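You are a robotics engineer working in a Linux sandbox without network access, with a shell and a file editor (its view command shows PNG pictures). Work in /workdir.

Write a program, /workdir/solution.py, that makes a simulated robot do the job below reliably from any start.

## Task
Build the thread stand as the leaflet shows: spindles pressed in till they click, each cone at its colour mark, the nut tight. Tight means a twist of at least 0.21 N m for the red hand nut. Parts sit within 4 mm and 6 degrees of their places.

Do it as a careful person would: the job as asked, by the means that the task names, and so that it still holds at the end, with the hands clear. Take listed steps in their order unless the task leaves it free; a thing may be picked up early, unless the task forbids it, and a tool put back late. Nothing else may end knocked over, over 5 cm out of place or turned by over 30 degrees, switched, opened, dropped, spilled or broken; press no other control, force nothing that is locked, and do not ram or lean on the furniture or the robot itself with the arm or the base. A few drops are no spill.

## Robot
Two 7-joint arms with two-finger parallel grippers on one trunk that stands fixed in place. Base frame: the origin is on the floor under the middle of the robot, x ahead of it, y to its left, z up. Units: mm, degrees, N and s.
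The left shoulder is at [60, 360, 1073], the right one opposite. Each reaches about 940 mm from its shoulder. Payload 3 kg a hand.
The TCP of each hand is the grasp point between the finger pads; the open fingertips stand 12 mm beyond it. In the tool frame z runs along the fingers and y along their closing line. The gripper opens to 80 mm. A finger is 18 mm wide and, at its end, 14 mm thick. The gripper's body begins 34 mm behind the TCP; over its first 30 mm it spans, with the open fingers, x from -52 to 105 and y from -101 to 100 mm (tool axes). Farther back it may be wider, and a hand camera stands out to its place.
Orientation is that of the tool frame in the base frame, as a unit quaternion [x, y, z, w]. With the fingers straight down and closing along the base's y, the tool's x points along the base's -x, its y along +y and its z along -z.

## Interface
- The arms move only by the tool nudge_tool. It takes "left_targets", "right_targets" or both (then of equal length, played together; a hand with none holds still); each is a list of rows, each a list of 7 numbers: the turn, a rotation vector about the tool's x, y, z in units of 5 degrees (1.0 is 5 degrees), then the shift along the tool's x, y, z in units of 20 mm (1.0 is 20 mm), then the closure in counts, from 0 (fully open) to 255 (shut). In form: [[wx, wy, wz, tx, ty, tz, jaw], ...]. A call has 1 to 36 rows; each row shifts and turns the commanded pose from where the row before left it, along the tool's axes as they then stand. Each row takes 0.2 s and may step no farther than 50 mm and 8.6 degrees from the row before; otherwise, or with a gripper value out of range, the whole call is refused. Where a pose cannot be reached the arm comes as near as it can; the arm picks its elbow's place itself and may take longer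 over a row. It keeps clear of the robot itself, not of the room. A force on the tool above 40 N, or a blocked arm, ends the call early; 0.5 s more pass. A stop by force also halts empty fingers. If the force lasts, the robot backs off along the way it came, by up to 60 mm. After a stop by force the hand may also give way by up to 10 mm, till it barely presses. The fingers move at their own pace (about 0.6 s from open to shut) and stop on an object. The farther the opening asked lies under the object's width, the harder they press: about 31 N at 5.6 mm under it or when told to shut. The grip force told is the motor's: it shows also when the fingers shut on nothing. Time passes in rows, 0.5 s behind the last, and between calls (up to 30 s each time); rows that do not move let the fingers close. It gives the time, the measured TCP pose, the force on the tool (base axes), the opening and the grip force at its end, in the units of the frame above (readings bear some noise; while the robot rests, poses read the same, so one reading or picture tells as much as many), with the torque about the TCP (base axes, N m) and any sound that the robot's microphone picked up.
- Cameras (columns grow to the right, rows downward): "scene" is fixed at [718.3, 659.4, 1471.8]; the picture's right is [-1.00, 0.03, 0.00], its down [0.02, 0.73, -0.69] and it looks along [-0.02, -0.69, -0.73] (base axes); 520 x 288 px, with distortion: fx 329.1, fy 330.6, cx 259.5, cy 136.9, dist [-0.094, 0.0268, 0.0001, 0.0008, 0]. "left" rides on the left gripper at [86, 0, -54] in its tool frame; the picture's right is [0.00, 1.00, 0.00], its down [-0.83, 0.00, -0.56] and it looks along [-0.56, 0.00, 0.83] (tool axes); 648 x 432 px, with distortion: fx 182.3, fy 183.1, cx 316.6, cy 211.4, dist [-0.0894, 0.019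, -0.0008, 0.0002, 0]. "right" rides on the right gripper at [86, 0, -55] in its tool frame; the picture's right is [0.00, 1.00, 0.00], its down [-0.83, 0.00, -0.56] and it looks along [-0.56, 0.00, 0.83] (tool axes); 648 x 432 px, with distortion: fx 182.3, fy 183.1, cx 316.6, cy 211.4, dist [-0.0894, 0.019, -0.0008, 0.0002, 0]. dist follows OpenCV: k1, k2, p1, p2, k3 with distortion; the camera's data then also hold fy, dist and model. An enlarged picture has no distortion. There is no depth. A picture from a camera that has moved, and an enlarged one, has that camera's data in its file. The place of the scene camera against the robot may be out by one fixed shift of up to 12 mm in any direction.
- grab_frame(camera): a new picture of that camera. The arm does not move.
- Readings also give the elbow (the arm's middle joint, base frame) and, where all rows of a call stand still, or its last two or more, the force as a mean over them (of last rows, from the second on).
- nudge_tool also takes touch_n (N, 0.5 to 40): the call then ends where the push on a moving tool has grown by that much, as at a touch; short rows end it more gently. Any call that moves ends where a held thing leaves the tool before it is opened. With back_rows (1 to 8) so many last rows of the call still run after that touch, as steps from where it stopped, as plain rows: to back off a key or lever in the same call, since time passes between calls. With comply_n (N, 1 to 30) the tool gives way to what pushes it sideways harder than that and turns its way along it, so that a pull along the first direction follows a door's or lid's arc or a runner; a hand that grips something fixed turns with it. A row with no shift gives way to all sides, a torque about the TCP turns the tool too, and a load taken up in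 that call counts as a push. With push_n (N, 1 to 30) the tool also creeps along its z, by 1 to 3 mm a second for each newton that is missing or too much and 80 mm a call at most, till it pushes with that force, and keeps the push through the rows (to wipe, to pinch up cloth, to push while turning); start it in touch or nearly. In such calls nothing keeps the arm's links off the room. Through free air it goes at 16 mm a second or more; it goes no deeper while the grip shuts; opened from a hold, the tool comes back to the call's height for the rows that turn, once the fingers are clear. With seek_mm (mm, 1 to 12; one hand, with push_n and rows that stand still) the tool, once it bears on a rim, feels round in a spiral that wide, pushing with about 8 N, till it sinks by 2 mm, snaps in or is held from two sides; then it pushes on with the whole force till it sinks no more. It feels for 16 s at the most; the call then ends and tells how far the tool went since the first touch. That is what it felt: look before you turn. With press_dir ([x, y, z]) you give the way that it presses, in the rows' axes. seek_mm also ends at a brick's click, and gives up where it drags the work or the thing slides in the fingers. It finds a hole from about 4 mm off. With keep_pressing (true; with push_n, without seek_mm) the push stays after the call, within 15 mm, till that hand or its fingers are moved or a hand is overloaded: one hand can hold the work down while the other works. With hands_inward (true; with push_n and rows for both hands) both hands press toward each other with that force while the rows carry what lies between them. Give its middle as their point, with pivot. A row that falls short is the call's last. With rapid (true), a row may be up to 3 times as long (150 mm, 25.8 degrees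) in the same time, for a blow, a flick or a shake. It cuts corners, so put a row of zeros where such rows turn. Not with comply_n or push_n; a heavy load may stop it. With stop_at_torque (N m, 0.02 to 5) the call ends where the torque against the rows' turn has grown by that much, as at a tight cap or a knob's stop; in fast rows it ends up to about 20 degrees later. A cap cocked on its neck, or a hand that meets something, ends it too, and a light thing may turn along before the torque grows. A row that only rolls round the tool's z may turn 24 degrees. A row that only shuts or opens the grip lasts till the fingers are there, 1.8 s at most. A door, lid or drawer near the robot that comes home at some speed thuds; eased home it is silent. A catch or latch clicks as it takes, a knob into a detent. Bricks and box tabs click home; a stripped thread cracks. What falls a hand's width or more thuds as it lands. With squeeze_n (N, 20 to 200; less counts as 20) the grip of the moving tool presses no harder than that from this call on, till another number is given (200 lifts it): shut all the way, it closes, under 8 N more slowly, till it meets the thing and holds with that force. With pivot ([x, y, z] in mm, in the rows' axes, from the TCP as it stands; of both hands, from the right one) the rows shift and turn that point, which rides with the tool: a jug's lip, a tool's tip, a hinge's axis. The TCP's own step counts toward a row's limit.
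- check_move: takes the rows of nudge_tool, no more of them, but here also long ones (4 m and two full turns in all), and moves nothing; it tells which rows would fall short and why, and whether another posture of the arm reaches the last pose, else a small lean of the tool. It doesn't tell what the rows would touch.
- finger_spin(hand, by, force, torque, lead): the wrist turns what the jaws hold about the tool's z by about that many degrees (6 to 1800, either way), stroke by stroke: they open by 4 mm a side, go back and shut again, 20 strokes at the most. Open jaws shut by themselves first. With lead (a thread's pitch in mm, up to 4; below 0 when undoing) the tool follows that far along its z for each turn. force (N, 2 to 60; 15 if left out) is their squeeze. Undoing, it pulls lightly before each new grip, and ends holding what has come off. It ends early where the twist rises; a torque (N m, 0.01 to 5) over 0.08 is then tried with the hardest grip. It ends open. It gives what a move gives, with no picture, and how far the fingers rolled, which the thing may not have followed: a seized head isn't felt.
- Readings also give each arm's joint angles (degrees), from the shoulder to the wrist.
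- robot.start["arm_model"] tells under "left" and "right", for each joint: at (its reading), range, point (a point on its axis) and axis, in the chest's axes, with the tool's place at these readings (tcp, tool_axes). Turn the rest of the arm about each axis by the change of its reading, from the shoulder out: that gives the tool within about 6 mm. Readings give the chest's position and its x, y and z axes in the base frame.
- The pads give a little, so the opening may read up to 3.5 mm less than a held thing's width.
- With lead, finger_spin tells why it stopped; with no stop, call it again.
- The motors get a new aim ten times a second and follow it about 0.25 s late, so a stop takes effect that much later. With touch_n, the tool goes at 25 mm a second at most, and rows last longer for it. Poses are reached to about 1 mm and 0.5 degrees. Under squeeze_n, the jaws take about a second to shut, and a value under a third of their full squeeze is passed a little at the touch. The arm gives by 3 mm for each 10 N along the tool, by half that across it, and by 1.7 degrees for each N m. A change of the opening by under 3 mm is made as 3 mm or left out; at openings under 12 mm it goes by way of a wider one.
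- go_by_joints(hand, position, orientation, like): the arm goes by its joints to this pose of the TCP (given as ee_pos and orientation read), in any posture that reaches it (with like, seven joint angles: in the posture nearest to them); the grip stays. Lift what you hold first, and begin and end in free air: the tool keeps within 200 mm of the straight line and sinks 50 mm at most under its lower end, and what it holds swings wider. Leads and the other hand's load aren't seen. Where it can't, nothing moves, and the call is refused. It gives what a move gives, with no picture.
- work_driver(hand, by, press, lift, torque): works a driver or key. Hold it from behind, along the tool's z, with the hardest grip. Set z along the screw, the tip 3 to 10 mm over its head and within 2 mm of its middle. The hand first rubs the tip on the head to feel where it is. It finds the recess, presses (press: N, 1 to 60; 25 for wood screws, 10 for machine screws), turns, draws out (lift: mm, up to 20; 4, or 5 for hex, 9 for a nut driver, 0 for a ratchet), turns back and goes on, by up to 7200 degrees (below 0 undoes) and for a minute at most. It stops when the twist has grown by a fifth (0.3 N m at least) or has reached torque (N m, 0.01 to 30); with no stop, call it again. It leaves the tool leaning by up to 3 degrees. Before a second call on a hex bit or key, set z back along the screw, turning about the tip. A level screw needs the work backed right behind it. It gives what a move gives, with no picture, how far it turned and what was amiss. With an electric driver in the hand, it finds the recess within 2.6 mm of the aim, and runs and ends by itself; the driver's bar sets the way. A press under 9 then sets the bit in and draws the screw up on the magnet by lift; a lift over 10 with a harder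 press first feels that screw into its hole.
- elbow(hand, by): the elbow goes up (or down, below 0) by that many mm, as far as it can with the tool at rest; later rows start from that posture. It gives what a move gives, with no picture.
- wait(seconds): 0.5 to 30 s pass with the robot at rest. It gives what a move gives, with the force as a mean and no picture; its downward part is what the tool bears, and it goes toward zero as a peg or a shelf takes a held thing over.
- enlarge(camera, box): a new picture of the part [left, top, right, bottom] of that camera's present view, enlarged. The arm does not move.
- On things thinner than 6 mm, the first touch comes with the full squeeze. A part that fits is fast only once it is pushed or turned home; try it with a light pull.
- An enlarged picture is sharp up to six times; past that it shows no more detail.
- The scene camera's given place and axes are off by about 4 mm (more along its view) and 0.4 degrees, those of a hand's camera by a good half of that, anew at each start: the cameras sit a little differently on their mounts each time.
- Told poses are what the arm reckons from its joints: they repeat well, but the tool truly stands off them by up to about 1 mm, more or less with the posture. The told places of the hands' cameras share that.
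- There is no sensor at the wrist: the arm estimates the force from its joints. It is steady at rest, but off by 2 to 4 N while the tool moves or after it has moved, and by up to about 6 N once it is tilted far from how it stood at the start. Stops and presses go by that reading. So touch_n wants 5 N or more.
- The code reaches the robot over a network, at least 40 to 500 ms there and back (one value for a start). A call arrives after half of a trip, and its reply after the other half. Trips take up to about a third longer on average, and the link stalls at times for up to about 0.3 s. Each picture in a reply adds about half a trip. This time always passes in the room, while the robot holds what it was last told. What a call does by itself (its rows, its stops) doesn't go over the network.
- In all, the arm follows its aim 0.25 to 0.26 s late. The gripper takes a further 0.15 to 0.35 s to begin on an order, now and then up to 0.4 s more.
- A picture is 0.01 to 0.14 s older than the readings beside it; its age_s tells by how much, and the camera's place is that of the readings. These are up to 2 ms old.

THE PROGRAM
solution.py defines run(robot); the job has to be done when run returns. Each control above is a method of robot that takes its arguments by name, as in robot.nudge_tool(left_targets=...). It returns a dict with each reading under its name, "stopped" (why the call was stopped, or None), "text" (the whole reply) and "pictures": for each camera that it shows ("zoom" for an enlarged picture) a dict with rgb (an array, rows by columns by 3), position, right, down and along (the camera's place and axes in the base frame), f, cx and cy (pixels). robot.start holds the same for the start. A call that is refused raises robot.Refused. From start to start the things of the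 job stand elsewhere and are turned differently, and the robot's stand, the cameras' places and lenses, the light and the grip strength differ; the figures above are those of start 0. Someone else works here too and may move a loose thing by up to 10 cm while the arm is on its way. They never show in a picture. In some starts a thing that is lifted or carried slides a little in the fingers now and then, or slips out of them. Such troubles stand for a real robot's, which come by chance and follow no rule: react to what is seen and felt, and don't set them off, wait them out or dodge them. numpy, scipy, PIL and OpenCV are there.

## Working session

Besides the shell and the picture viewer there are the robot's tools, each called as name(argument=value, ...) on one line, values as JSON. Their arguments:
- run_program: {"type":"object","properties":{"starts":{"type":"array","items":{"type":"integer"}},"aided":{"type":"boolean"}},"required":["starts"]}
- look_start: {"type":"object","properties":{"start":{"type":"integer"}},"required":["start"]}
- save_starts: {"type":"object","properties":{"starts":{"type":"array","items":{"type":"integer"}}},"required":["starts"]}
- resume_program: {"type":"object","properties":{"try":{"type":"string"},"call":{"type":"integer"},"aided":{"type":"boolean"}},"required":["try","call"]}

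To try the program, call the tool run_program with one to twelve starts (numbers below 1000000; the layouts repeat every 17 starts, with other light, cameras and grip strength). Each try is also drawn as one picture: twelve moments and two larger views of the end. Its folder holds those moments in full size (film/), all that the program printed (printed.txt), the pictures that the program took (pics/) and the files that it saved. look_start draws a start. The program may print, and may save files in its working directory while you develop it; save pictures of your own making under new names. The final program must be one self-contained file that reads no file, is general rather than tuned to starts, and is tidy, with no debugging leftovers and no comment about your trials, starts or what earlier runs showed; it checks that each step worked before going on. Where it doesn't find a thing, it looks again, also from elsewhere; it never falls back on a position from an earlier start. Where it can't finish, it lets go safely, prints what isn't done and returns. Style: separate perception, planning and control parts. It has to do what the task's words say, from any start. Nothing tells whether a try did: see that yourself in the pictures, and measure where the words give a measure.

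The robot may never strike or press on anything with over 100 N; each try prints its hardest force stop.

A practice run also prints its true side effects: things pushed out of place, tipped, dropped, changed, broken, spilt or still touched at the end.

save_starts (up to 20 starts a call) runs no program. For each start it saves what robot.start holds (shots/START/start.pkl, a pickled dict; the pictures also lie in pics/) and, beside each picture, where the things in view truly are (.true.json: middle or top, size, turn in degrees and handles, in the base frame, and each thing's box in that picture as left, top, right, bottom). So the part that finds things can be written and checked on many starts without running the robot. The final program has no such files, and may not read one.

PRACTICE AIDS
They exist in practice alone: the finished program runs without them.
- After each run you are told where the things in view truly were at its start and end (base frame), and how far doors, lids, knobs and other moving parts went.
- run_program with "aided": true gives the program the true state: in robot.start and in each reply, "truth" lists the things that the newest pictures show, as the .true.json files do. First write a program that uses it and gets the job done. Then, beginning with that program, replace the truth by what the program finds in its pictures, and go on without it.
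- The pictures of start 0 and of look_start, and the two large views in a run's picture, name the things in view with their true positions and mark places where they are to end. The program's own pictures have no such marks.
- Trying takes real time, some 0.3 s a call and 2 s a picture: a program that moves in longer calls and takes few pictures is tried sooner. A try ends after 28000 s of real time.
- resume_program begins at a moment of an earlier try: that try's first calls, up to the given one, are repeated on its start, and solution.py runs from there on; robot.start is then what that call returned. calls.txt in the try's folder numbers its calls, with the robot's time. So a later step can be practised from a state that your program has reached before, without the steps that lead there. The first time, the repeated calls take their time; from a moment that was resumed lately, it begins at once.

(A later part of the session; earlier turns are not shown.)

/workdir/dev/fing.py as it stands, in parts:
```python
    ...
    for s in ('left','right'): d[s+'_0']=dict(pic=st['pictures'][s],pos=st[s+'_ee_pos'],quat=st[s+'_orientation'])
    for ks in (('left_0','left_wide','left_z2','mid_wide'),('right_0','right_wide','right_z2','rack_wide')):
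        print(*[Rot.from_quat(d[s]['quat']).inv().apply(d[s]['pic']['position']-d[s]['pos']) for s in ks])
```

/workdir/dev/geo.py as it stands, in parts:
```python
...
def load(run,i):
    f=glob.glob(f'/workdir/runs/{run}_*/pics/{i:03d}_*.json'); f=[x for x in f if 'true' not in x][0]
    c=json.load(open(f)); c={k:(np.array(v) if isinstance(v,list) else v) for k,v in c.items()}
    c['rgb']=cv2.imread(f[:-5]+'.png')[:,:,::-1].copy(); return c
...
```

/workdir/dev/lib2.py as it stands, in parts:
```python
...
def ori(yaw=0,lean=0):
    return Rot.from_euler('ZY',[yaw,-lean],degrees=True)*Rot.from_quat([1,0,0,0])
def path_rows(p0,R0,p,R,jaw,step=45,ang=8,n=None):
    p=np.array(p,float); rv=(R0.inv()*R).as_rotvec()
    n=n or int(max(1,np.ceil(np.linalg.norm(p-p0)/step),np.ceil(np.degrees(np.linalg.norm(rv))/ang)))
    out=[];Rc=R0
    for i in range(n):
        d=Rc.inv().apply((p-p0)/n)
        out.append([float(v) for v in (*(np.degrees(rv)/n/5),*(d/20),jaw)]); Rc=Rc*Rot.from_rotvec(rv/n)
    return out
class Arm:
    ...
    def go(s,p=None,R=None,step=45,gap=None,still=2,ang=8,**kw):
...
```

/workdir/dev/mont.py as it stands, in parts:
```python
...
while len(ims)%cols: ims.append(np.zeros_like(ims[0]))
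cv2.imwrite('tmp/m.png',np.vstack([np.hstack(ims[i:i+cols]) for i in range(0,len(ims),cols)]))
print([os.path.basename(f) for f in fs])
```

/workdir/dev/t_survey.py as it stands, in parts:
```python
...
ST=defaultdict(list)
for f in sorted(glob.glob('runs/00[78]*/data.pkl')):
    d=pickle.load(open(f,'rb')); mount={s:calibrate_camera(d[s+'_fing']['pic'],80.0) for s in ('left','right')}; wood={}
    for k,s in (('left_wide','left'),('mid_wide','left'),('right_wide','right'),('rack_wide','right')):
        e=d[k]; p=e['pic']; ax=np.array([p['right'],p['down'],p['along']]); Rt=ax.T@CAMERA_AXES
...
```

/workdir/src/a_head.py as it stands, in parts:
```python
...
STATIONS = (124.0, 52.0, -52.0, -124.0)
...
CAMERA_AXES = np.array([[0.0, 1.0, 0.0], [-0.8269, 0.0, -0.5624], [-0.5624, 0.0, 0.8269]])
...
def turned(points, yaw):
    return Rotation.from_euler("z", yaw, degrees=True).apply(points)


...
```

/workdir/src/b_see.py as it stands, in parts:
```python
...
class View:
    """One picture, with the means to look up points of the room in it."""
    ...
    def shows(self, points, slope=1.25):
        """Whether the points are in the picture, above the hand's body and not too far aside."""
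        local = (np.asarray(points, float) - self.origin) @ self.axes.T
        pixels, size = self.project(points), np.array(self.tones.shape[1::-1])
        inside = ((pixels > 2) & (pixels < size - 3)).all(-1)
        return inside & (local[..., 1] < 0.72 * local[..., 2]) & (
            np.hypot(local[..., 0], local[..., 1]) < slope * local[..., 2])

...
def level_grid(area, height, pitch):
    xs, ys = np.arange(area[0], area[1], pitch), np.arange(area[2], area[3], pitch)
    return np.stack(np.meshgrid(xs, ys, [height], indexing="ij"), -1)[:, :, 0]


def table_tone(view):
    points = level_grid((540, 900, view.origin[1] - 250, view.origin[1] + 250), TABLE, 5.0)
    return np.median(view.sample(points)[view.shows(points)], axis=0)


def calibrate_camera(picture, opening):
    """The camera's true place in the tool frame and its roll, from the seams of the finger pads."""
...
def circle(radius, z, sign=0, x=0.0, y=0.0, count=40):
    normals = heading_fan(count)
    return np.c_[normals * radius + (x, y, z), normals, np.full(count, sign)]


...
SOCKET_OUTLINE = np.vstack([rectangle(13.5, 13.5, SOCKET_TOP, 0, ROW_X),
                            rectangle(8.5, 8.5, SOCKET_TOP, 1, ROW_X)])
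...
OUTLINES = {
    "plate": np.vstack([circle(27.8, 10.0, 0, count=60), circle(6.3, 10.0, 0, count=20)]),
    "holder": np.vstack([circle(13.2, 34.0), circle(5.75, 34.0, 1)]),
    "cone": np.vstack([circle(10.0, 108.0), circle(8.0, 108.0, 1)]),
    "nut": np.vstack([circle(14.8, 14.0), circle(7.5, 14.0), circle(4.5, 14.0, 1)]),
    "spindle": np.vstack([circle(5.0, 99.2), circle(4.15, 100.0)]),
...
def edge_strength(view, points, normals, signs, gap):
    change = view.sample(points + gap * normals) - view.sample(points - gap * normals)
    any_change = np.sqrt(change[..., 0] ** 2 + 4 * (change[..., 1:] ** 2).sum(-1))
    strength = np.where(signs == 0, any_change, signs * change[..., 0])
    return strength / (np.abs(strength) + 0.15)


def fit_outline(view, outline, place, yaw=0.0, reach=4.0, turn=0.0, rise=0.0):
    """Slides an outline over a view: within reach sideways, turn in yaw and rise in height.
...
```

```bash
cd /workdir && cat > dev/sv.py <<'EOF'
import glob,pickle,time,sys
exec(open('/workdir/src/a_head.py').read()+open('/workdir/src/b_see.py').read())
np.set_printoptions(precision=1,suppress=True,linewidth=220)
def views(f):
    d=pickle.load(open(f,'rb')); mount={s:calibrate_camera(d[s+'_fing']['pic'],80.0) for s in ('left','right')}; wood={}; out={}
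    for k,s in (('left_wide','left'),('mid_wide','left'),('right_wide','right'),('rack_wide','right'),('left_z2','left'),('right_z2','right'),('rack_z2','right')):
        e=d[k]; p=e['pic']; ax=np.array([p['right'],p['down'],p['along']])
        ew=d[k.replace('z2','wide')]['pic']; axw=np.array([ew['right'],ew['down'],ew['along']]); Rt=axw.T@CAMERA_AXES
        ax=Rotation.from_rotvec(axw[2]*np.radians(mount[s][1])).apply(ax)
        org=np.array(e['pos'])+Rt@mount[s][0]
        if s not in wood: wood[s]=table_tone(View(p,org,ax))
        out[k]=View(p,org,ax,wood[s]); out[k].rgb=p['rgb']
    return d,out
EOF
cat > tmp/a.py <<'EOF'
exec(open('dev/sv.py').read())
for f in sorted(glob.glob('runs/00[78]*/data.pkl'))[:6]:
    d,V=views(f)
    for k in ('left_z2','right_z2'):
        v=V[k]; t=[t for t in d['truth'] if 'base' in t['name']][0]
        b,y,q=fit_outline(v,OUTLINES['base'],np.array([*t['centre'][:2],740.]),t['yaw']+90,5,3)
        res=[]
        for z in np.arange(18,40,0.5):
            o=np.vstack([np.vstack([circle(12,z,0,8,s),circle(5.3,z-1,1,8,s)]) for s in STATIONS]); o=o[v.shows(turned(o[:,:3],y)+b,2)]
            res.append((edge_strength(v,(turned(o[:,:3],y)+b)[None],turned(o[:,3:6],y)[None],o[:,6],0.9).mean(),z))
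        r2=[]
        for z in np.arange(34,54,0.5):
            o=SOCKET_OUTLINE.copy(); o[:,2]=z
            r2.append((edge_strength(v,(turned(o[:,:3],y)+b)[None],turned(o[:,3:6],y)[None],o[:,6],0.9).mean(),z))
        print(f[5:16],k,round(q,2),np.round(max(res),2),np.round(max(r2),2))
d,V=views('runs/008_start0/data.pkl'); cv2.imwrite('tmp/m.png',np.hstack([V['right_z2'].rgb[:432],V['rack_z2'].rgb[:432]])[:,:,::-1])
print(V['right_z2'].origin,V['rack_z2'].origin)
EOF
python3 tmp/a.py
```

```text
007_start3/ left_z2 0.78 [ 0.7 28.5] [ 0.7 40.5]
007_start3/ right_z2 0.79 [ 0.7 29. ] [ 0.7 41.5]
008_start0/ left_z2 0.8 [ 0.7 28.5] [ 0.7 40.5]
008_start0/ right_z2 0.78 [ 0.6 29. ] [ 0.7 41.5]
008_start10 left_z2 0.77 [ 0.6 30.5] [ 0.7 42. ]
008_start10 right_z2 0.78 [ 0.6 28.5] [ 0.7 41. ]
008_start12 left_z2 0.79 [ 0.7 29. ] [ 0.7 41.5]
008_start12 right_z2 0.79 [ 0.6 29. ] [ 0.7 41. ]
008_start14 left_z2 0.8 [ 0.7 29. ] [ 0.7 41. ]
008_start14 right_z2 0.76 [ 0.6 29.5] [ 0.7 41.5]
008_start16 left_z2 0.8 [ 0.7 29. ] [ 0.7 41. ]
008_start16 right_z2 0.8 [ 0.7 29.5] [ 0.8 42. ]
[ 666.7 -232.9 1108.8] [ 807.  -332.9 1079.1]
```

View /workdir/tmp/m.png

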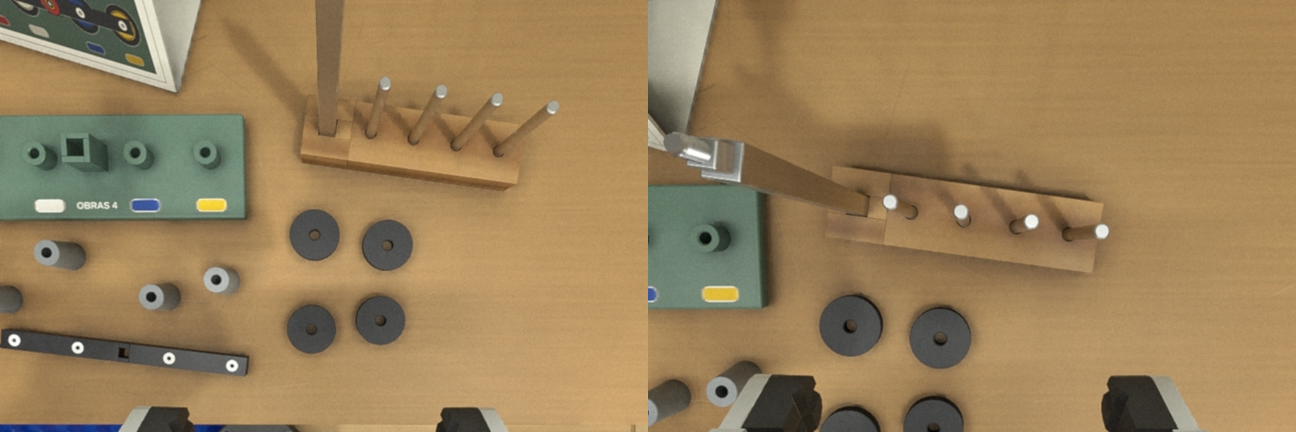

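```bash
cd /workdir && cat > src/a_head.py <<'EOF'
"""Builds the thread stand: spindles, plates, holders, cones, mast, guide bar and hand nut.

The hands lean outward, camera on the far side, which gives them the reach for the stand.
A hand's pose is the array (x, y, z, yaw, lean); a thing's place is the middle of its foot.
"""
import itertools
from dataclasses import dataclass

import cv2
import numpy as np
from scipy.spatial.transform import Rotation

# ------------------------------------------------------------------ the kit (mm)
TABLE = 740.0
WORK_AREA = (510.0, 1010.0, -560.0, 520.0)
BASE_TOP, BOSS_TOP, SOCKET_TOP = 12.0, 30.0, 44.0
ROW_X, MARK_X = 8.0, -41.0
STATIONS = (124.0, 52.0, -52.0, -124.0)
COLOURS = ("red", "white", "blue", "yellow")
RACK_FLOOR, RACK_PITCH = 5.0, 45.0
SPINDLE_LOOSE, SPINDLE_HOME, MAST_HOME = 23.0, 16.0, 12.0
MAST_SHOULDER, MAST_TENON = 189.0, 200.0
HEIGHT = {"plate": 10.0, "holder": 34.0, "cone": 108.0, "nut": 14.0, "bar": 12.0,
          "spindle": 100.0, "mast": 213.0}
COUNT = {"plate": 4, "holder": 4, "spindle": 4, "cone": 4, "nut": 1, "bar": 1, "mast": 1}

# ------------------------------------------------------------------ the hand (tool frame, mm)
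CAMERA_PLACE = np.array([85.5, 0.0, -54.3])
CAMERA_AXES = np.array([[0.0, 1.0, 0.0], [-0.8269, 0.0, -0.5624], [-0.5624, 0.0, 0.8269]])
FINGERTIP_DROP = 14.7
UP = np.array([0.0, 0.0, 1.0])


@dataclass(eq=False)
class Thing:
    kind: str
    place: np.ndarray
    yaw: float = 0.0
    colour: str = ""

    @property
    def name(self):
        return f"{self.colour} {self.kind}".strip()

    def point(self, x=0.0, y=0.0, z=0.0):
        return self.place + turned((x, y, z), self.yaw)


def heading(yaw):
    return np.array([np.cos(np.radians(yaw)), np.sin(np.radians(yaw)), 0.0])


def turned(points, yaw):
    return Rotation.from_euler("z", yaw, degrees=True).apply(points)


def bearing(vector):
    return np.degrees(np.arctan2(vector[..., 1], vector[..., 0]))


def wrap(angle, period=360.0):
    return (angle + period / 2) % period - period / 2


def apart(a, b):
    return float(np.hypot(a[0] - b[0], a[1] - b[1]))


def attitude(poses):
    yaw, lean = np.asarray(poses)[..., 3], np.asarray(poses)[..., 4]
    return Rotation.from_euler("ZYX", np.stack([yaw, -lean, 180 + 0 * yaw], -1), degrees=True)


def shifted(pose, shift):
    return pose + np.r_[shift, 0.0, 0.0]


EOF
cat > src/c_plan.py <<'EOF'
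# ================================================================== planning
# Things are stacks of upright rounded prisms: x, y, half length, half width, radius, top.
SHAPES = {
    "plate": [(0, 0, 0, 0, 28, 10)],
    "holder": [(0, 0, 0, 0, 15, 34)],
    "cone": [(0, 0, 0, 0, 27, 35), (0, 0, 0, 0, 24, 70), (0, 0, 0, 0, 20.5, 98),
             (0, 0, 0, 0, 10, 108)],
    "nut": [(0, 0, 0, 0, 15, 14)],
    "bar": [(0, 0, 11, 140, 0, 13)],
    "spindle": [(0, 0, 0, 0, 5, 100)],
    "mast": [(0, 0, 8, 8, 0, MAST_TENON), (0, 0, 0, 0, 4, 213)],
    "rack": [(0, 0, 31, 115, 0, 38)],
    "base": [(0, 0, 55, 160, 0, BASE_TOP), (ROW_X, 0, 13.5, 13.5, 0, SOCKET_TOP),
             *((ROW_X, y, 0, 0, 12, BOSS_TOP) for y in STATIONS)],
}


@dataclass(frozen=True)
class Handling:
    """How a kind of part is taken. A hold is the TCP's distance behind its axis and above its foot."""
    width: float
    opening: float
    holds: tuple
    leans: tuple = (20, 25, 30, 35, 40)
    faces: tuple = ()


HANDLING = {
    "spindle": Handling(10, 24, ((0, 88),)),
    "plate": Handling(56, 69, ((1, 17), (4, 17))),
    "holder": Handling(29.5, 44, ((0, 26), (4, 26))),
    "cone": Handling(40, 56, ((0, 88), (0, 98))),
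    "mast": Handling(16, 32, ((0, 180),), (30, 35, 40), (0, 90, 180, 270)),
    "bar": Handling(22, 38, ((0, 17), (20, 17), (40, 17)), (20, 30, 35, 40), (90, 270)),
    "nut": Handling(30, 44, ((1, 17),), (30, 35, 40)),
}


def prisms(things, swell=0.0):
    """Rows of x, y, yaw, half length, half width, radius and top, in the base frame."""
    return np.array([(*thing.point(x, y)[:2], thing.yaw, length, width, radius + swell,
                      thing.place[2] + top)
                     for thing in things
                     for x, y, length, width, radius, top in SHAPES[thing.kind]]).reshape(-1, 7)


def side_distance(points, prism):
    x, y, yaw, length, width, radius, _ = prism
    offset = points[..., :2] - (x, y)
    along, across = (np.abs(offset @ heading(yaw + turn)[:2]) for turn in (0, 90))
    return np.hypot(np.maximum(along - length, 0), np.maximum(across - width, 0)) - radius


def headroom(balls, obstacles, margin):
    """How far each set of balls (x, y, z, radius) must rise to clear the obstacles by the margin."""
    need, reach = np.zeros(len(balls)), balls[..., 3] + margin
    lowest = balls[..., 2] - reach
    for prism in obstacles:
        rows, columns = np.nonzero(lowest < prism[6])
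        near, radius = balls[rows, columns], reach[rows, columns]
        slack = radius ** 2 - np.maximum(side_distance(near, prism), 0) ** 2
        over = slack > 0
        np.maximum.at(need, rows[over], prism[6] + np.sqrt(slack[over]) - near[over, 2])
    return need


def hand_balls(opening):
    """The hand as points and balls (x, y, z, radius) in the tool frame."""
    balls = [(90, 0, -66, 20), (66, 0, -75, 8), (54, 0, -80, 8), (42, 0, -85, 8),
             (0, 0, -135, 46), (0, 0, -170, 50), (0, 0, -207, 55)]
    for z, x, part, side in itertools.product(range(12, -31, -7), (-9, 0, 9), (0, 0.5, 1), (1, -1)):
        balls.append((x, side * (opening / 2 + part * np.interp(z, (-23, -6), (26, 14.5))), z, 0))
    for z, y in itertools.product((-36, -46, -58, -72, -88, -106), np.linspace(-101, 101, 31)):
        half = np.interp(z, (-106, -36), (31, 18.5))
        balls += [(x, y, z, 0) for x in np.linspace(-half, half, 6 if z == -36 else 2)]
    balls += [(*corner, 0) for corner in itertools.product(
        (-28, -40, -52), (-16, -8, 0, 8, 16), (-46, -58, -70, -82))]
    return np.array(balls, float)


class Linkage:
    """The kinematics of one arm, for telling beforehand what it can reach."""

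    def __init__(self, start, side, pose):
        model, chest = start["arm_model"][side], np.array(start["chest axes"], float)
        self.joints = np.array(model["point"]) @ chest + start["chest position"]
        self.axes = np.array(model["axis"]) @ chest
        self.rest, self.rest_pose = np.array(model["at"], float), pose
        self.low, self.high = np.array(model["range"], float).T

    def azimuth(self, poses):
        return bearing(poses[..., :3] - self.joints[0])

    def forward(self, angles):
        """Joint places, joint axes, TCP and tool axes for rows of joint angles."""
        turn, shift = np.tile(np.eye(3), (len(angles), 1, 1)), np.zeros((len(angles), 3))
        joints, axes = [], []
        for joint, axis, change in zip(self.joints, self.axes, np.radians(angles - self.rest).T):
            joints.append(turn @ joint + shift)
            axes.append(turn @ axis)
            turn = turn @ Rotation.from_rotvec(np.outer(change, axis)).as_matrix()
            shift = joints[-1] - turn @ joint
        return (np.stack(joints, 1), np.stack(axes, 1), turn @ self.rest_pose[:3] + shift,
                turn @ attitude(self.rest_pose).as_matrix())

    def solve(self, poses):
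        """For each pose, with the elbow up: the strain of the posture (inf out of reach), the joints."""
        swing = self.azimuth(poses) - self.azimuth(self.rest_pose)
        angles = np.tile([0.0, 35.0, 0.0, 85.0, 0.0, 35.0, 0.0], (len(poses), 1))
        angles[:, 0] = self.rest[0] + self.axes[0, 2] * swing
        angles[:, 6] = self.rest[6] + self.axes[6, 2] * (poses[:, 3] - self.rest_pose[3] - swing)
        wanted, elbow_up = attitude(poses).as_matrix(), 0.02 * np.eye(7)[[2] * len(poses), None]
        low, high = self.low + (5, 5, 5, 32, 5, 5, 5), self.high - 5
        for _ in range(25):
            angles = np.clip(angles, low, high)
            joints, axes, tcp, tool = self.forward(angles)
            twist = Rotation.from_matrix(wanted @ tool.swapaxes(1, 2)).as_rotvec()
            miss = np.c_[(poses[:, :3] - tcp) / 300, twist, -0.02 * np.radians(angles[:, 2])]
            slopes = np.concatenate([np.cross(axes, tcp[:, None] - joints) / 300, axes], 2)
            slopes = np.concatenate([slopes, elbow_up.swapaxes(1, 2)], 2)
            step = np.linalg.solve(slopes @ slopes.swapaxes(1, 2) + 1e-3 * np.eye(7),
                                   slopes @ miss[..., None])[..., 0]
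            angles = angles + np.clip(np.degrees(step), -20, 20)
        room = np.minimum(angles - low, high - angles)
        strain = 0.3 * np.maximum((12, 12, 12, 22, 12, 12, 12) - room, 0).sum(1)
        return np.where(np.abs(miss[:, :6]).max(1) < 0.004, strain, np.inf), joints

    def body(self, poses, joints, opening):
        """The hand, wrist and forearm at each pose, as balls in the base frame."""
        hand = hand_balls(opening)
        places = hand[:, :3] @ attitude(poses).as_matrix().swapaxes(1, 2) + poses[:, None, :3]
        forearm = np.stack([joints[:, 5] + t * (joints[:, 3] - joints[:, 5])
                            for t in (0, 0.25, 0.5)], 1)
        radii = np.tile(np.r_[hand[:, 3], 70, 70, 60], (len(poses), 1))
        return np.dstack([np.concatenate([places, forearm], 1), radii])


@dataclass(frozen=True)
class Grip:
    side: str
    lean: float
    behind: float
    above: float

    def pose(self, place, yaw):
        return np.r_[place + self.above * UP - self.behind * heading(yaw), yaw, self.lean]


def hand_yaws(linkage, thing):
    """The yaws at which a hand may hold a thing."""
    if HANDLING[thing.kind].faces:
        return [thing.yaw + face + turn for face in HANDLING[thing.kind].faces
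                for turn in (-720, -360, 0, 360) if abs(thing.yaw + face + turn) < 330]
    azimuth = linkage.azimuth(thing.place)
    return [thing.yaw + 5.0 * (round((azimuth - thing.yaw) / 5) + step) for step in range(-20, 21)]


def rate_grips(linkage, side, thing, obstacles, rise, drop=0.0):
    """The best way for each grip to be at a thing and rise from there: grip -> (cost, pose).

    Where the hand finds no room, it may stay up to drop mm higher.
    """
    handling, best = HANDLING[thing.kind], {}
    options = [(Grip(side, lean, *hold), yaw) for lean in handling.leans
               for hold in handling.holds for yaw in hand_yaws(linkage, thing)]
    poses = np.array([grip.pose(thing.place, yaw) for grip, yaw in options])
    strain, joints = linkage.solve(poses)
    usable = np.flatnonzero(np.isfinite(strain))
    if not len(usable):
        return best
    poses = poses[usable]
    body = linkage.body(poses, joints[usable], handling.opening)
    tight, roomy, wide = (headroom(body, obstacles, margin) for margin in (3.5, 7.0, 14.0))
    cost = np.maximum(strain[usable], linkage.solve(shifted(poses, rise * UP))[0])
    cost += 0.12 * tight + 2.0 * (roomy > tight + 4) + 1.0 * (wide > tight + 11)
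    cost += 0.015 * np.abs(poses[:, 3] - linkage.azimuth(poses))
    for index, pose, price, lift in zip(usable, poses, cost, tight):
        grip = options[index][0]
        price += 0.1 * grip.behind + 0.5 * handling.holds.index((grip.behind, grip.above))
        if lift <= drop and price < best.get(grip, (np.inf,))[0]:
            best[grip] = (price, shifted(pose, lift * UP))
    return best


EOF
cat > tmp/a.py <<'EOF'
import pickle,time,json,glob
exec(''.join(open(f'src/{n}.py').read() for n in ('a_head','b_see','c_plan')))
np.set_printoptions(precision=1,suppress=True,linewidth=220)
for n in range(17):
    s=pickle.load(open(f'shots/{n}/start.pkl','rb'))
    out=[]
    for side in ('left','right'):
        p=s['pictures'][side]; ax=np.array([p['right'],p['down'],p['along']]); Rt=Rotation.from_matrix(ax.T@CAMERA_AXES)
        out.append((s[side+'_orientation'],np.degrees((Rt.inv()*Rotation.from_quat(s[side+'_orientation'])).as_rotvec()).round(2).tolist(),s[side+'_ee_pos']))
    if n%4==0: print(n,out)
s=pickle.load(open('shots/0/start.pkl','rb'))
L=Linkage(s,'right',np.r_[s['right_ee_pos'],-180,0])
_f=L.forward
def spy(a):
    global last; last=a; return _f(a)
L.forward=spy
t=time.time(); print(L.solve(np.array([[811.2,-110.7,852,15,40]]))[0],last,time.time()-t)
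print(open(glob.glob('shots/0/pics/*scene.true.json')[0]).read()[:500])
EOF
python3 tmp/a.py
```

```text
0 [([0.0, 1.0, 0.0, 0.0], [0.1, 0.02, -0.05], [669.1, 138.7, 1065.6]), ([0.0, 1.0, 0.0, 0.0], [0.06, -0.0, -0.06], [465.7, -288.8, 1002.3])]
4 [([0.0, 1.0, 0.0, 0.0], [-0.06, -0.06, -0.04], [513.1, 179.7, 1069.3]), ([0.001, 1.0, 0.0, -0.001], [-0.05, 0.05, 0.01], [464.9, -268.7, 1080.7])]
8 [([0.0, 1.0, 0.0, 0.0], [0.06, -0.05, -0.02], [511.2, 200.4, 1072.0]), ([0.0, 1.0, 0.0, 0.0], [0.06, -0.09, 0.01], [466.1, -242.4, 1073.3])]
12 [([0.0, 1.0, 0.0, 0.0], [-0.02, -0.08, 0.0], [669.2, 204.9, 1020.6]), ([0.001, 1.0, 0.0, 0.0], [-0.02, -0.05, 0.1], [505.0, -261.1, 1053.5])]
16 [([0.001, 1.0, 0.0, 0.0], [-0.0, -0.02, 0.05], [500.5, 135.5, 1047.5]), ([0.0, 1.0, 0.0, 0.0], [-0.02, 0.01, 0.01], [589.2, -353.3, 1044.8])]
[0.] [[  21.6   50.2   -4.5   93.2   -5.1   -3.2 -169.8]] 0.014299869537353516
{"time_s": 0.0, "things": [{"name": "stand base", "centre": [803.0, 13.0, 762.0], "size": [320.0, 110.0, 44.0], "yaw": -90.0, "tilt": 0, "foot_top_z": [740.0, 784.0], "box": [202, 108, 244, 195]}, {"name": "black cone plate", "centre": [626.0, -218.0, 745.0], "size": [56.0, 56.0, 10.0], "yaw": -85.0, "tilt": 0, "foot_top_z": [740.0, 750.0]}, {"name": "cone holder", "centre": [660.0, 133.0, 757.0], "size": [33.0, 31.0, 34.0], "yaw": -86.0, "tilt": 0, "foot_top_z": [740.0, 774.0], "box": [271, 169
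```

```bash
cd /workdir && cat >> src/c_plan.py <<'EOF'
@dataclass
class Goal:
    """Where a part is to stand, and how it gets there.

    Its foot meets the stand at the height mouth, the guide is what to sight before that,
    and the part may be let go up to drop mm above its seat.
    """
    thing: Thing
    mouth: float
    guide: Thing = None
    drop: float = 0.0


@dataclass
class Transfer:
    thing: Thing
    goal: Goal
    grip: Grip
    pick: np.ndarray
    release: np.ndarray


class Scene:
    """What is known to lie about, and what has been fitted to the base."""

    def __init__(self):
        self.base, self.rack, self.loose, self.fitted, self.marks = None, None, [], [], {}

    def parts(self, kind, colour=""):
        return [thing for thing in self.loose if thing.kind == kind and thing.colour == colour]

    def fixed(self):
        return [thing for thing in (self.base, self.rack, *self.fitted) if thing]

    def obstacles(self, without=None):
        return prisms([thing for thing in self.fixed() + self.loose if thing is not without])

    def move_base(self, base):
        for thing in self.fitted:
            thing.place = base.point(*turned(thing.place - self.base.place, -self.base.yaw))
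            thing.yaw += base.yaw - self.base.yaw
        self.base = base

    def goal(self, kind, station):
        def on_base(kind, z):
            return Thing(kind, self.base.point(ROW_X, station, z), self.base.yaw)

        if kind == "spindle":
            return Goal(on_base(kind, SPINDLE_LOOSE), TABLE + BOSS_TOP, on_base("boss", 0))
        if kind == "mast":
            return Goal(on_base(kind, MAST_HOME), TABLE + SOCKET_TOP, on_base("socket", 0))
        if kind in ("bar", "nut"):
            seat = MAST_HOME + MAST_SHOULDER + (HEIGHT["bar"] if kind == "nut" else 0)
            return Goal(on_base(kind, seat), TABLE + MAST_HOME + HEIGHT["mast"],
                        on_base("stud", MAST_HOME), 8.0 if kind == "nut" else 0.0)
        seat = BOSS_TOP + (0 if kind == "plate" else HEIGHT["plate"])
        return Goal(on_base(kind, seat), TABLE + SPINDLE_HOME + HEIGHT["spindle"],
                    on_base("spindle", SPINDLE_HOME), 20.0 if kind == "cone" else 55.0)

    def resting_places(self, kind):
        """Goals where one hand can leave a part for the other, roomiest first."""
        if kind in ("spindle", "mast"):
            goals = [self.goal(kind, station) for station in STATIONS[1:3] if kind == "spindle"]
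            return [goal for goal in goals
                    if all(apart(goal.thing.place, thing.place) > 10 for thing in self.fitted)]
        spots = level_grid((570, 750, -200, 201), TABLE, 10.0).reshape(-1, 3)
        room = np.min([side_distance(spots, prism) for prism in self.obstacles()], 0)
        merit, goals = np.minimum(room, 65) - 0.04 * np.abs(spots[:, 1]), []
        while len(goals) < 8 and room[merit.argmax()] > HANDLING[kind].width / 2 + 6:
            spot = spots[merit.argmax()]
            goals.append(Goal(Thing(kind, spot), TABLE))
            merit[np.linalg.norm(spots - spot, axis=1) < 35] = -np.inf
        return goals


def plan_transfer(scene, linkages, things, goal):
    """The easiest way to take one of the things to the goal with one hand, or None."""
    best, least = None, np.inf
    for side, linkage in linkages.items():
        releases = rate_grips(linkage, side, goal.thing, scene.obstacles(),
                              goal.mouth - goal.thing.place[2] + 20, goal.drop)
        for thing in things if releases else ():
            picks = rate_grips(linkage, side, thing, scene.obstacles(thing), 70)
            for grip in [grip for grip in picks if grip in releases]:
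                if picks[grip][0] + releases[grip][0] < least:
                    least = picks[grip][0] + releases[grip][0]
                    best = Transfer(thing, goal, grip, picks[grip][1], releases[grip][1])
    return best


def plan_next(scene, linkages, things, goal):
    """A transfer to the goal, or else to a place from which a second one gets there."""
    transfer = plan_transfer(scene, linkages, things, goal)
    for rest in () if transfer else scene.resting_places(goal.thing.kind):
        if plan_transfer(scene, linkages, [rest.thing], goal):
            transfer = plan_transfer(scene, linkages, things, rest)
            if transfer:
                break
    return transfer


EOF
cat > dev/t_plan.py <<'EOF'
import pickle,time,json,glob,sys
exec(''.join(open(f'src/{n}.py').read() for n in ('a_head','b_see','c_plan')))
np.set_printoptions(precision=1,suppress=True,linewidth=220)
def layout(n):
    s=pickle.load(open(f'shots/{n}/start.pkl','rb')); T={}
    for f in glob.glob(f'shots/{n}/pics/*.true.json'):
        for t in json.load(open(f))['things']: T[t['name'],tuple(t['centre'])]=t
    sc=Scene()
    for t in T.values():
        k=[k for k in ('base','plate','holder','bar','mast','cone') if k in t['name']]
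        if not k: continue
        k=k[0]; th=Thing(k,np.array([*t['centre'][:2],745. if k=='mast' else 740.]),t['yaw']+90,t['name'].split()[0] if k=='cone' else '')
        if k=='base': sc.base=th
        else: sc.loose.append(th)
        if k=='mast':
            sc.rack=Thing('rack',th.point(0,-90,-5),th.yaw)
            sc.loose+=[Thing('spindle',th.point(0,-45*i)) for i in (1,2,3,4)]
    L={side:Linkage(s,side,np.r_[s[side+'_ee_pos'],y,0]) for side,y in (('left',180),('right',-180))}
    return sc,L
if __name__=='__main__':
  for n in map(int,sys.argv[1:]):
    sc,L=layout(n); t0=time.time(); out=[]
    steps=[(k,s,'') for k in('spindle','plate','holder') for s in STATIONS]+[('cone',s,c) for s,c in zip(STATIONS[::-1],COLOURS[::-1])]+[('mast',0,''),('bar',0,'')]
    for k,s,c in steps:
        g=sc.goal(k,s); txt=k[0]+':'
        for _ in range(3):
            tr=plan_next(sc,L,sc.parts(k,c),g)
            if not tr: txt+='FAIL(%d)'%len(sc.parts(k,c)); break
            sc.loose.remove(tr.thing); tr.goal.thing.colour=c
            d=tr.release[2]-tr.grip.above-tr.goal.thing.place[2]
            txt+='%s%d/%d,%d'%(tr.grip.side[0].upper(),tr.grip.lean,tr.pick[3],tr.release[3])+('^%d'%d if d>0.5 else '')+('b%d'%tr.grip.behind if k=='bar' else '')
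            if tr.goal is g:
                if k=='spindle': g.thing.place[2]=756
                sc.fitted.append(g.thing); break
            txt+='>>'; sc.loose.append(tr.goal.thing)
        out.append(txt)
    print(n,' '.join(out),'%.0fs'%(time.time()-t0))
EOF
python3 dev/t_plan.py 0 1 2 3 4 5
```

```text
0 s:R40/-60,35 s:R30/-60,30 s:R25/5,25 s:R35/10,20 p:L20/-45,-15^36 p:R40/38,0^15 p:R40/34,0^15 p:R40/-33,15^10 h:L20/-24,-15^17 h:L35/-33,0^13 h:R35/39,0^13 h:R35/4,20^13 c:R25/41,20 c:L25/-4,-30 c:L20/-11,-20 c:L20/-4,35 m:R30/-8,0 b:L40/83,270b0 50s
1 s:R40/-45,34 s:R25/-40,29 s:FAIL(2) s:FAIL(2) p:L20/-44,-16^36 p:L40/-44,39 p:R20/4,24^11 p:R25/-7,-41 h:L20/-24,-16^17 h:R35/34,29^13 h:R20/28,24 h:R25/30,4 c:L40/16,-31 c:L20/-1,-31 c:L20/-9,-21 c:L20/-8,34 m:R30/11,-1 b:L40/93,269b0 59s
2 s:R35/-60,36 s:R20/-55,31 s:R30/0,26 s:R35/10,21 p:L20/-46,-24^36 p:R40/-17,6^15 p:R40/36,6^15 p:R40/-39,21^10 h:L20/-27,-24^17 h:R35/35,6^13 h:R35/40,6^13 h:R25/25,21^16 c:R35/43,21 c:L20/-4,-34 c:L20/-8,-24 c:L20/-5,41 m:R30/-9,6 b:L35/85,276b0 44s
3 s:R40/-55,29>>L20/-21,-16 s:R40/0,29 s:R40/5,24 s:R40/5,4 p:L40/-49,-21^4 p:R40/34,29^42 p:R40/-24,-6^15 p:R40/-36,19^5 h:L35/-21,-16^13 h:L35/-36,-6^13 h:R40/48,-6 h:R35/33,19^13 c:L40/-9,-31 c:L35/-2,-31 c:L20/-9,-21 c:L20/-3,29 m:R30/-1,-6 b:R40/-84,-276b0 34s
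4 s:R40/-40,29>>L20/-21,-16 s:R40/5,29 s:FAIL(2) s:FAIL(2) p:L40/-43,-16 p:L40/-50,29 p:R20/2,24^8 p:R35/3,-51 h:L35/-40,-16^13 h:L35/-38,-11^13 h:R20/41,24 h:R35/38,-6 c:L40/-25,-31 c:L25/-1,-26 c:L25/-9,-21 c:L20/-7,24 m:R30/16,-11 b:R40/-89,-281b0 37s
5 s:R40/-45,36 s:R25/-40,31 s:FAIL(2) s:FAIL(2) p:L40/-28,-19 p:R40/22,31^7 p:R20/4,26^11 p:R25/11,-39 h:L35/-40,-14^13 h:R35/17,31^13 h:L20/-31,-34 h:R20/37,21 c:R40/41,21 c:L35/-1,-29 c:L20/-6,-19 c:L20/-2,36 m:R30/7,1 b:L30/86,271b0 61s
```

```bash
cd /workdir && cat > tmp/a.py <<'EOF'
import sys; sys.argv=['x']
exec(open('dev/t_plan.py').read())
for n in range(17):
    sc,L=layout(n); m=sc.parts('mast')[0]; out=[]
    for s in sc.parts('spindle'):
        r=rate_grips(L['right'],'right',s,sc.obstacles(s),70)
        r2=rate_grips(L['right'],'right',s,prisms([m]),70)
        out.append((int(apart(s.place,L['right'].joints[0])),[(g.lean,round(c,1),int(p[3])) for g,(c,p) in r.items()][-1:],len(r2)))
    print(n,m.place[:2],m.yaw,out)
EOF
python3 tmp/a.py
```

```text
0 [ 839. -237.] -8.0 [(776, [(40, np.float64(3.0), 5)], 5), (767, [(40, np.float64(1.0), 5)], 5), (760, [(40, np.float64(1.0), 0)], 5), (756, [(40, np.float64(0.8), -60)], 5)]
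1 [ 826. -203.] 11.0 [(782, [], 0), (786, [], 0), (792, [(40, np.float64(1.0), 0)], 5), (800, [(40, np.float64(0.7), -45)], 5)]
2 [ 875. -238.] -9.0 [(811, [(40, np.float64(3.0), 5)], 5), (801, [(40, np.float64(1.0), 0)], 5), (794, [(40, np.float64(1.0), 0)], 5), (788, [(40, np.float64(0.9), -65)], 5)]
3 [ 834. -248.] -1.0 [(776, [(40, np.float64(3.0), 5)], 2), (772, [(40, np.float64(1.1), 5)], 5), (772, [(40, np.float64(1.0), 0)], 5), (773, [(40, np.float64(0.7), -55)], 5)]
4 [ 811. -208.] 16.0 [(771, [], 0), (778, [], 0), (788, [(40, np.float64(1.1), 5)], 5), (801, [(40, np.float64(0.6), -40)], 5)]
5 [ 850. -264.] 7.0 [(797, [], 0), (801, [], 0), (807, [(40, np.float64(1.0), -5)], 5), (816, [(40, np.float64(0.6), -45)], 5)]
6 [ 854. -234.] 1.0 [(798, [(40, np.float64(3.8), 10)], 3), (796, [(40, np.float64(3.0), 5)], 5), (796, [(40, np.float64(1.0), 0)], 5), (798, [(40, np.float64(0.8), -55)], 5)]
7 [ 808. -246.] 7.0 [(756, [], 0), (759, [], 0), (764, [(40, np.float64(1.0), 0)], 5), (772, [(40, np.float64(0.6), -45)], 5)]
8 [ 834. -220.] -2.0 [(778, [(40, np.float64(3.0), 5)], 3), (772, [(40, np.float64(1.0), 5)], 5), (769, [(40, np.float64(1.0), 0)], 5), (768, [(40, np.float64(0.8), -55)], 5)]
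9 [ 848. -266.] -13.0 [(779, [(40, np.float64(3.0), 5)], 5), (767, [(40, np.float64(1.0), 0)], 5), (758, [(40, np.float64(1.0), -5)], 5), (751, [(40, np.float64(0.9), -65)], 5)]
10 [ 859. -214.] -1.0 [(804, [(40, np.float64(3.0), 5)], 4), (799, [(40, np.float64(1.0), 5)], 5), (796, [(40, np.float64(1.0), 0)], 5), (796, [(40, np.float64(0.8), -55)], 5)]
11 [ 831. -198.] 15.0 [(791, [], 0), (797, [], 0), (806, [(40, np.float64(1.0), 5)], 5), (817, [(40, np.float64(0.6), -40)], 5)]
12 [ 851. -211.] -5.0 [(793, [(40, np.float64(3.0), 10)], 5), (785, [(40, np.float64(1.0), 5)], 5), (779, [(40, np.float64(1.0), 0)], 5), (775, [(40, np.float64(0.9), -60)], 5)]
13 [ 827. -224.] 12.0 [(782, [], 0), (787, [], 0), (795, [(40, np.float64(1.0), 0)], 5), (805, [(40, np.float64(0.6), -40)], 5)]
14 [ 893. -218.] -22.0 [(822, [(40, np.float64(3.2), -5)], 5), (801, [(40, np.float64(1.2), -10)], 5), (782, [(40, np.float64(1.2), -10)], 5), (766, [(40, np.float64(1.0), 0)], 5)]
15 [ 850. -242.] -10.0 [(785, [(40, np.float64(3.0), 5)], 5), (774, [(40, np.float64(1.0), 0)], 5), (766, [(40, np.float64(1.0), 0)], 5), (761, [(40, np.float64(0.9), -65)], 5)]
16 [ 842. -226.] 6.0 [(791, [], 0), (792, [(40, np.float64(6.5), 10)], 3), (796, [(40, np.float64(1.0), 0)], 5), (802, [(40, np.float64(0.7), -50)], 5)]
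```

```bash
cd /workdir && cat > dev/e2.py <<'EOF'
def run(robot):
    R=Arm(robot,'right'); R.go([580,-260,1040],ori(-90,0),still=0); R.go([620,-230,1020],ori(0,30),still=3)
    L=Arm(robot,'left'); L.go([480,430,1050],still=0)
    res=[]
    for P in ([823,-251,833],[811,-111,843],[800,64,850],[800,136,850],[700,200,830],[600,-200,757],[680,0,757],[810,15,950]):
        for lean in (20,30,40,50,60):
            s=''
            for yaw in range(-40,71,10):
                p0,R0=R.cp,R.cR; rows=[]
                for t in (0.25,0.5,0.75,1.0):
                    p=R.cp+t*(np.array([P[0],P[1],max(P[2]+60,930)])-R.cp); Rr=ori(t*yaw,30+t*(lean-30))
                    rows+=path_rows(p0,R0,p,Rr,0,n=1); p0,R0=p,Rr
                rows+=path_rows(p0,R0,np.array(P,float),R0,0,n=1)
                t=robot.check_move(right_targets=rows)['text']; ok=t.startswith('every'); res.append((*P,yaw,lean,ok,t))
    pickle.dump(res,open('res.pkl','wb'))
EOF
cat src/a_head.py src/b_see.py dev/lib2.py dev/e2.py > solution.py
```

```text
(no output)
```

run_program(starts=[4])

```text
start 4: the program ran to its end; ended at 74 s after 483 calls; force stops 0; side effects: none; picture: runs/011_start4/film.png
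truly, at the start (base frame, mm): stand base middle [816.0, 12.0, 762.0], turned -101.0 degrees; black cone plate middle [647.0, -214.0, 745.0], turned -83.0 degrees; cone holder middle [653.0, 155.0, 757.0], turned -119.0 degrees; red thread cone middle [615.0, 288.0, 794.0], turned -127.0 degrees; black cone plate middle [561.0, -273.0, 745.0], turned -100.0 degrees; cone holder middle [652.0, 91.0, 757.0], turned -92.0 degrees; white thread cone middle [896.0, 255.0, 794.0], turned -89.0 degrees; black cone plate middle [729.0, -223.0, 745.0], turned -97.0 degrees; cone holder middle [636.0, -4.0, 757.0], turned -63.0 degrees; blue thread cone middle [807.0, 349.0, 794.0], turned -96.0 degrees; black cone plate middle [725.0, -339.0, 745.0], turned -73.0 degrees; cone holder middle [623.0, -97.0, 757.0], turned -110.0 degrees; yellow thread cone middle [732.0, 264.0, 794.0], turned -70.0 degrees; square mast middle [811.0, -208.0, 851.0], turned -74.0 degrees; thread guide bar middle [563.0, -70.0, 746.0], turned -89.0 degrees; spindle middle [824.0, -252.0, 795.0], turned -74.0 degrees
truly, at the end (base frame, mm): stand base middle [816.0, 12.0, 762.0], turned -101.0 degrees; black cone plate middle [647.0, -214.0, 745.0], turned -83.0 degrees; cone holder middle [653.0, 155.0, 757.0], turned -119.0 degrees; red thread cone middle [615.0, 288.0, 794.0], turned -127.0 degrees; black cone plate middle [561.0, -273.0, 745.0], turned -100.0 degrees; cone holder middle [652.0, 91.0, 757.0], turned -92.0 degrees; white thread cone middle [896.0, 255.0, 794.0], turned -89.0 degrees; black cone plate middle [729.0, -223.0, 745.0], turned -97.0 degrees; cone holder middle [636.0, -4.0, 757.0], turned -63.0 degrees; blue thread cone middle [807.0, 349.0, 794.0], turned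 -96.0 degrees; black cone plate middle [725.0, -339.0, 745.0], turned -73.0 degrees; cone holder middle [623.0, -97.0, 757.0], turned -110.0 degrees; yellow thread cone middle [732.0, 264.0, 794.0], turned -70.0 degrees; square mast middle [811.0, -208.0, 851.0], turned -74.0 degrees; thread guide bar middle [563.0, -70.0, 746.0], turned -89.0 degrees; spindle middle [824.0, -252.0, 795.0], turned -74.0 degrees
```

```bash
cd /workdir && python3 - <<'EOF'
import re
s=open('src/c_plan.py').read()
old=s[s.index("        low, high = self.low + (5, 5, 5, 32"):s.index("    def body(")]
new='''        low, high = self.low + (5, 5, 5, 32, 5, 5, 5), self.high - 5
        for _ in range(30):
            stiffness = np.where((angles < low) | (angles > high), 0.3, 1e-3)
            angles = np.clip(angles, low, high)
            joints, axes, tcp, tool = self.forward(angles)
            twist = Rotation.from_matrix(wanted @ tool.swapaxes(1, 2)).as_rotvec()
            miss = np.c_[(poses[:, :3] - tcp) / 300, twist, -0.02 * np.radians(angles[:, 2])]
            slopes = np.concatenate([np.cross(axes, tcp[:, None] - joints) / 300, axes], 2)
            slopes = np.concatenate([slopes, elbow_up.swapaxes(1, 2)], 2)
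            step = np.linalg.solve(slopes @ slopes.swapaxes(1, 2) + stiffness[:, None] * np.eye(7),
                                   slopes @ miss[..., None])[..., 0]
            angles = angles + np.clip(np.degrees(step), -20, 20)
        room = np.minimum(angles - low, high - angles)
        strain = 0.3 * np.maximum((12, 12, 12, 22, 12, 12, 12) - room, 0).sum(1)
        return np.where(np.abs(miss[:, :6]).max(1) < 0.004, strain, np.inf), joints

'''
open('src/c_plan.py','w').write(s.replace(old,new))
EOF
cat > tmp/a.py <<'EOF'
import sys; sys.argv=['x']
exec(open('dev/t_plan.py').read())
sc,L=layout(4); res=pickle.load(open('runs/011_start4/res.pkl','rb'))
P=np.array([r[:5] for r in res],float); st=L['right'].solve(P)[0]
def code(r):
    if r[5]: return 'o'
    t=r[6]
    import re
    m=re.search(r'joint (\d)',t); return m.group(1) if m else ('s' if 'stretch' in t else '?')
for i in range(0,len(res),60):
    print(res[i][:3],'  '.join('%d:'%res[j][4]+''.join(code(r) for r in res[j:j+12]) for j in range(i,i+60,12)))
    print(' '*len(str(res[i][:3])),'  '.join('   '+''.join('o' if s==0 else ('+' if s<99 else '-') for s in st[j:j+12]) for j in range(i,i+60,12)))
print([r[6] for r in res if code(r)=='?'][:2])
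EOF
python3 tmp/a.py
```

```text
(823, -251, 833) 20:ooooooooooo2  30:oooooooooo22  40:oooooooooo22  50:oooooooooo22  60:ooooooooo222
                    oooooo++++--     oooooo++++--     oooooo++++--     oooo+++o+---     ooo+---++---
(811, -111, 843) 20:ooooooooooo2  30:ooooooooooo7  40:ooooooooooo2  50:ooooooooooo2  60:oooooooooo22
                    ooooooo+++--     ooooooo+++--     ooooooo+++--     ooooo++oo+--     oooo+--+++--
(800, 64, 850) 20:sssoooooooo7  30:ssoooooooooo  40:sooooooooooo  50:soooooooooo2  60:soooooooooo2
                  ---+++++++--     --+++ooo+++-     -+++oooo+++-     -++ooooo+++-     -++ooo++++--
(800, 136, 850) 20:sssssssssss7  30:ssssssoooo77  40:ssssooooooo7  50:sssoooooooo2  60:sssoooooooo2
                   ------------     -------++---     ----++++++--     ----++++++--     ---+++++++--
(700, 200, 830) 20:ssssoooooooo  30:sssooooooooo  40:ssoooooooooo  50:ssoooooooooo  60:ssoooooooooo
                   ----++++++++     ---+++ooo+++     ---++oooo+++     --++ooooo+++     --++ooo+++o-
(600, -200, 757) 20:oooooooooooo  30:oooooooooooo  40:oooooooooooo  50:ooooooooooo2  60:ooooo522oooo
                    ooooooo+++++     ooo++++++o++     oo+------+o+     oo+-------+-     o++-------+-
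(680, 0, 757) 20:oooooooooooo  30:oooooooooooo  40:oooooooooooo  50:oooooooooooo  60:ooooooo2oooo
                 oooooooo++++     oooooooo++++     oooooo+++o++     ooooo+---+++     ooo++-----+-
(810, 15, 950) 20:ssooooooooo7  30:sooooooooooo  40:oooooooooooo  50:ooooooooooo2  60:ooooooooooo2
                  --+++ooo++--     -++ooooo+++-     ++oooooo+++-     +oooooo++++-     +ooooo++o++-
[]
```

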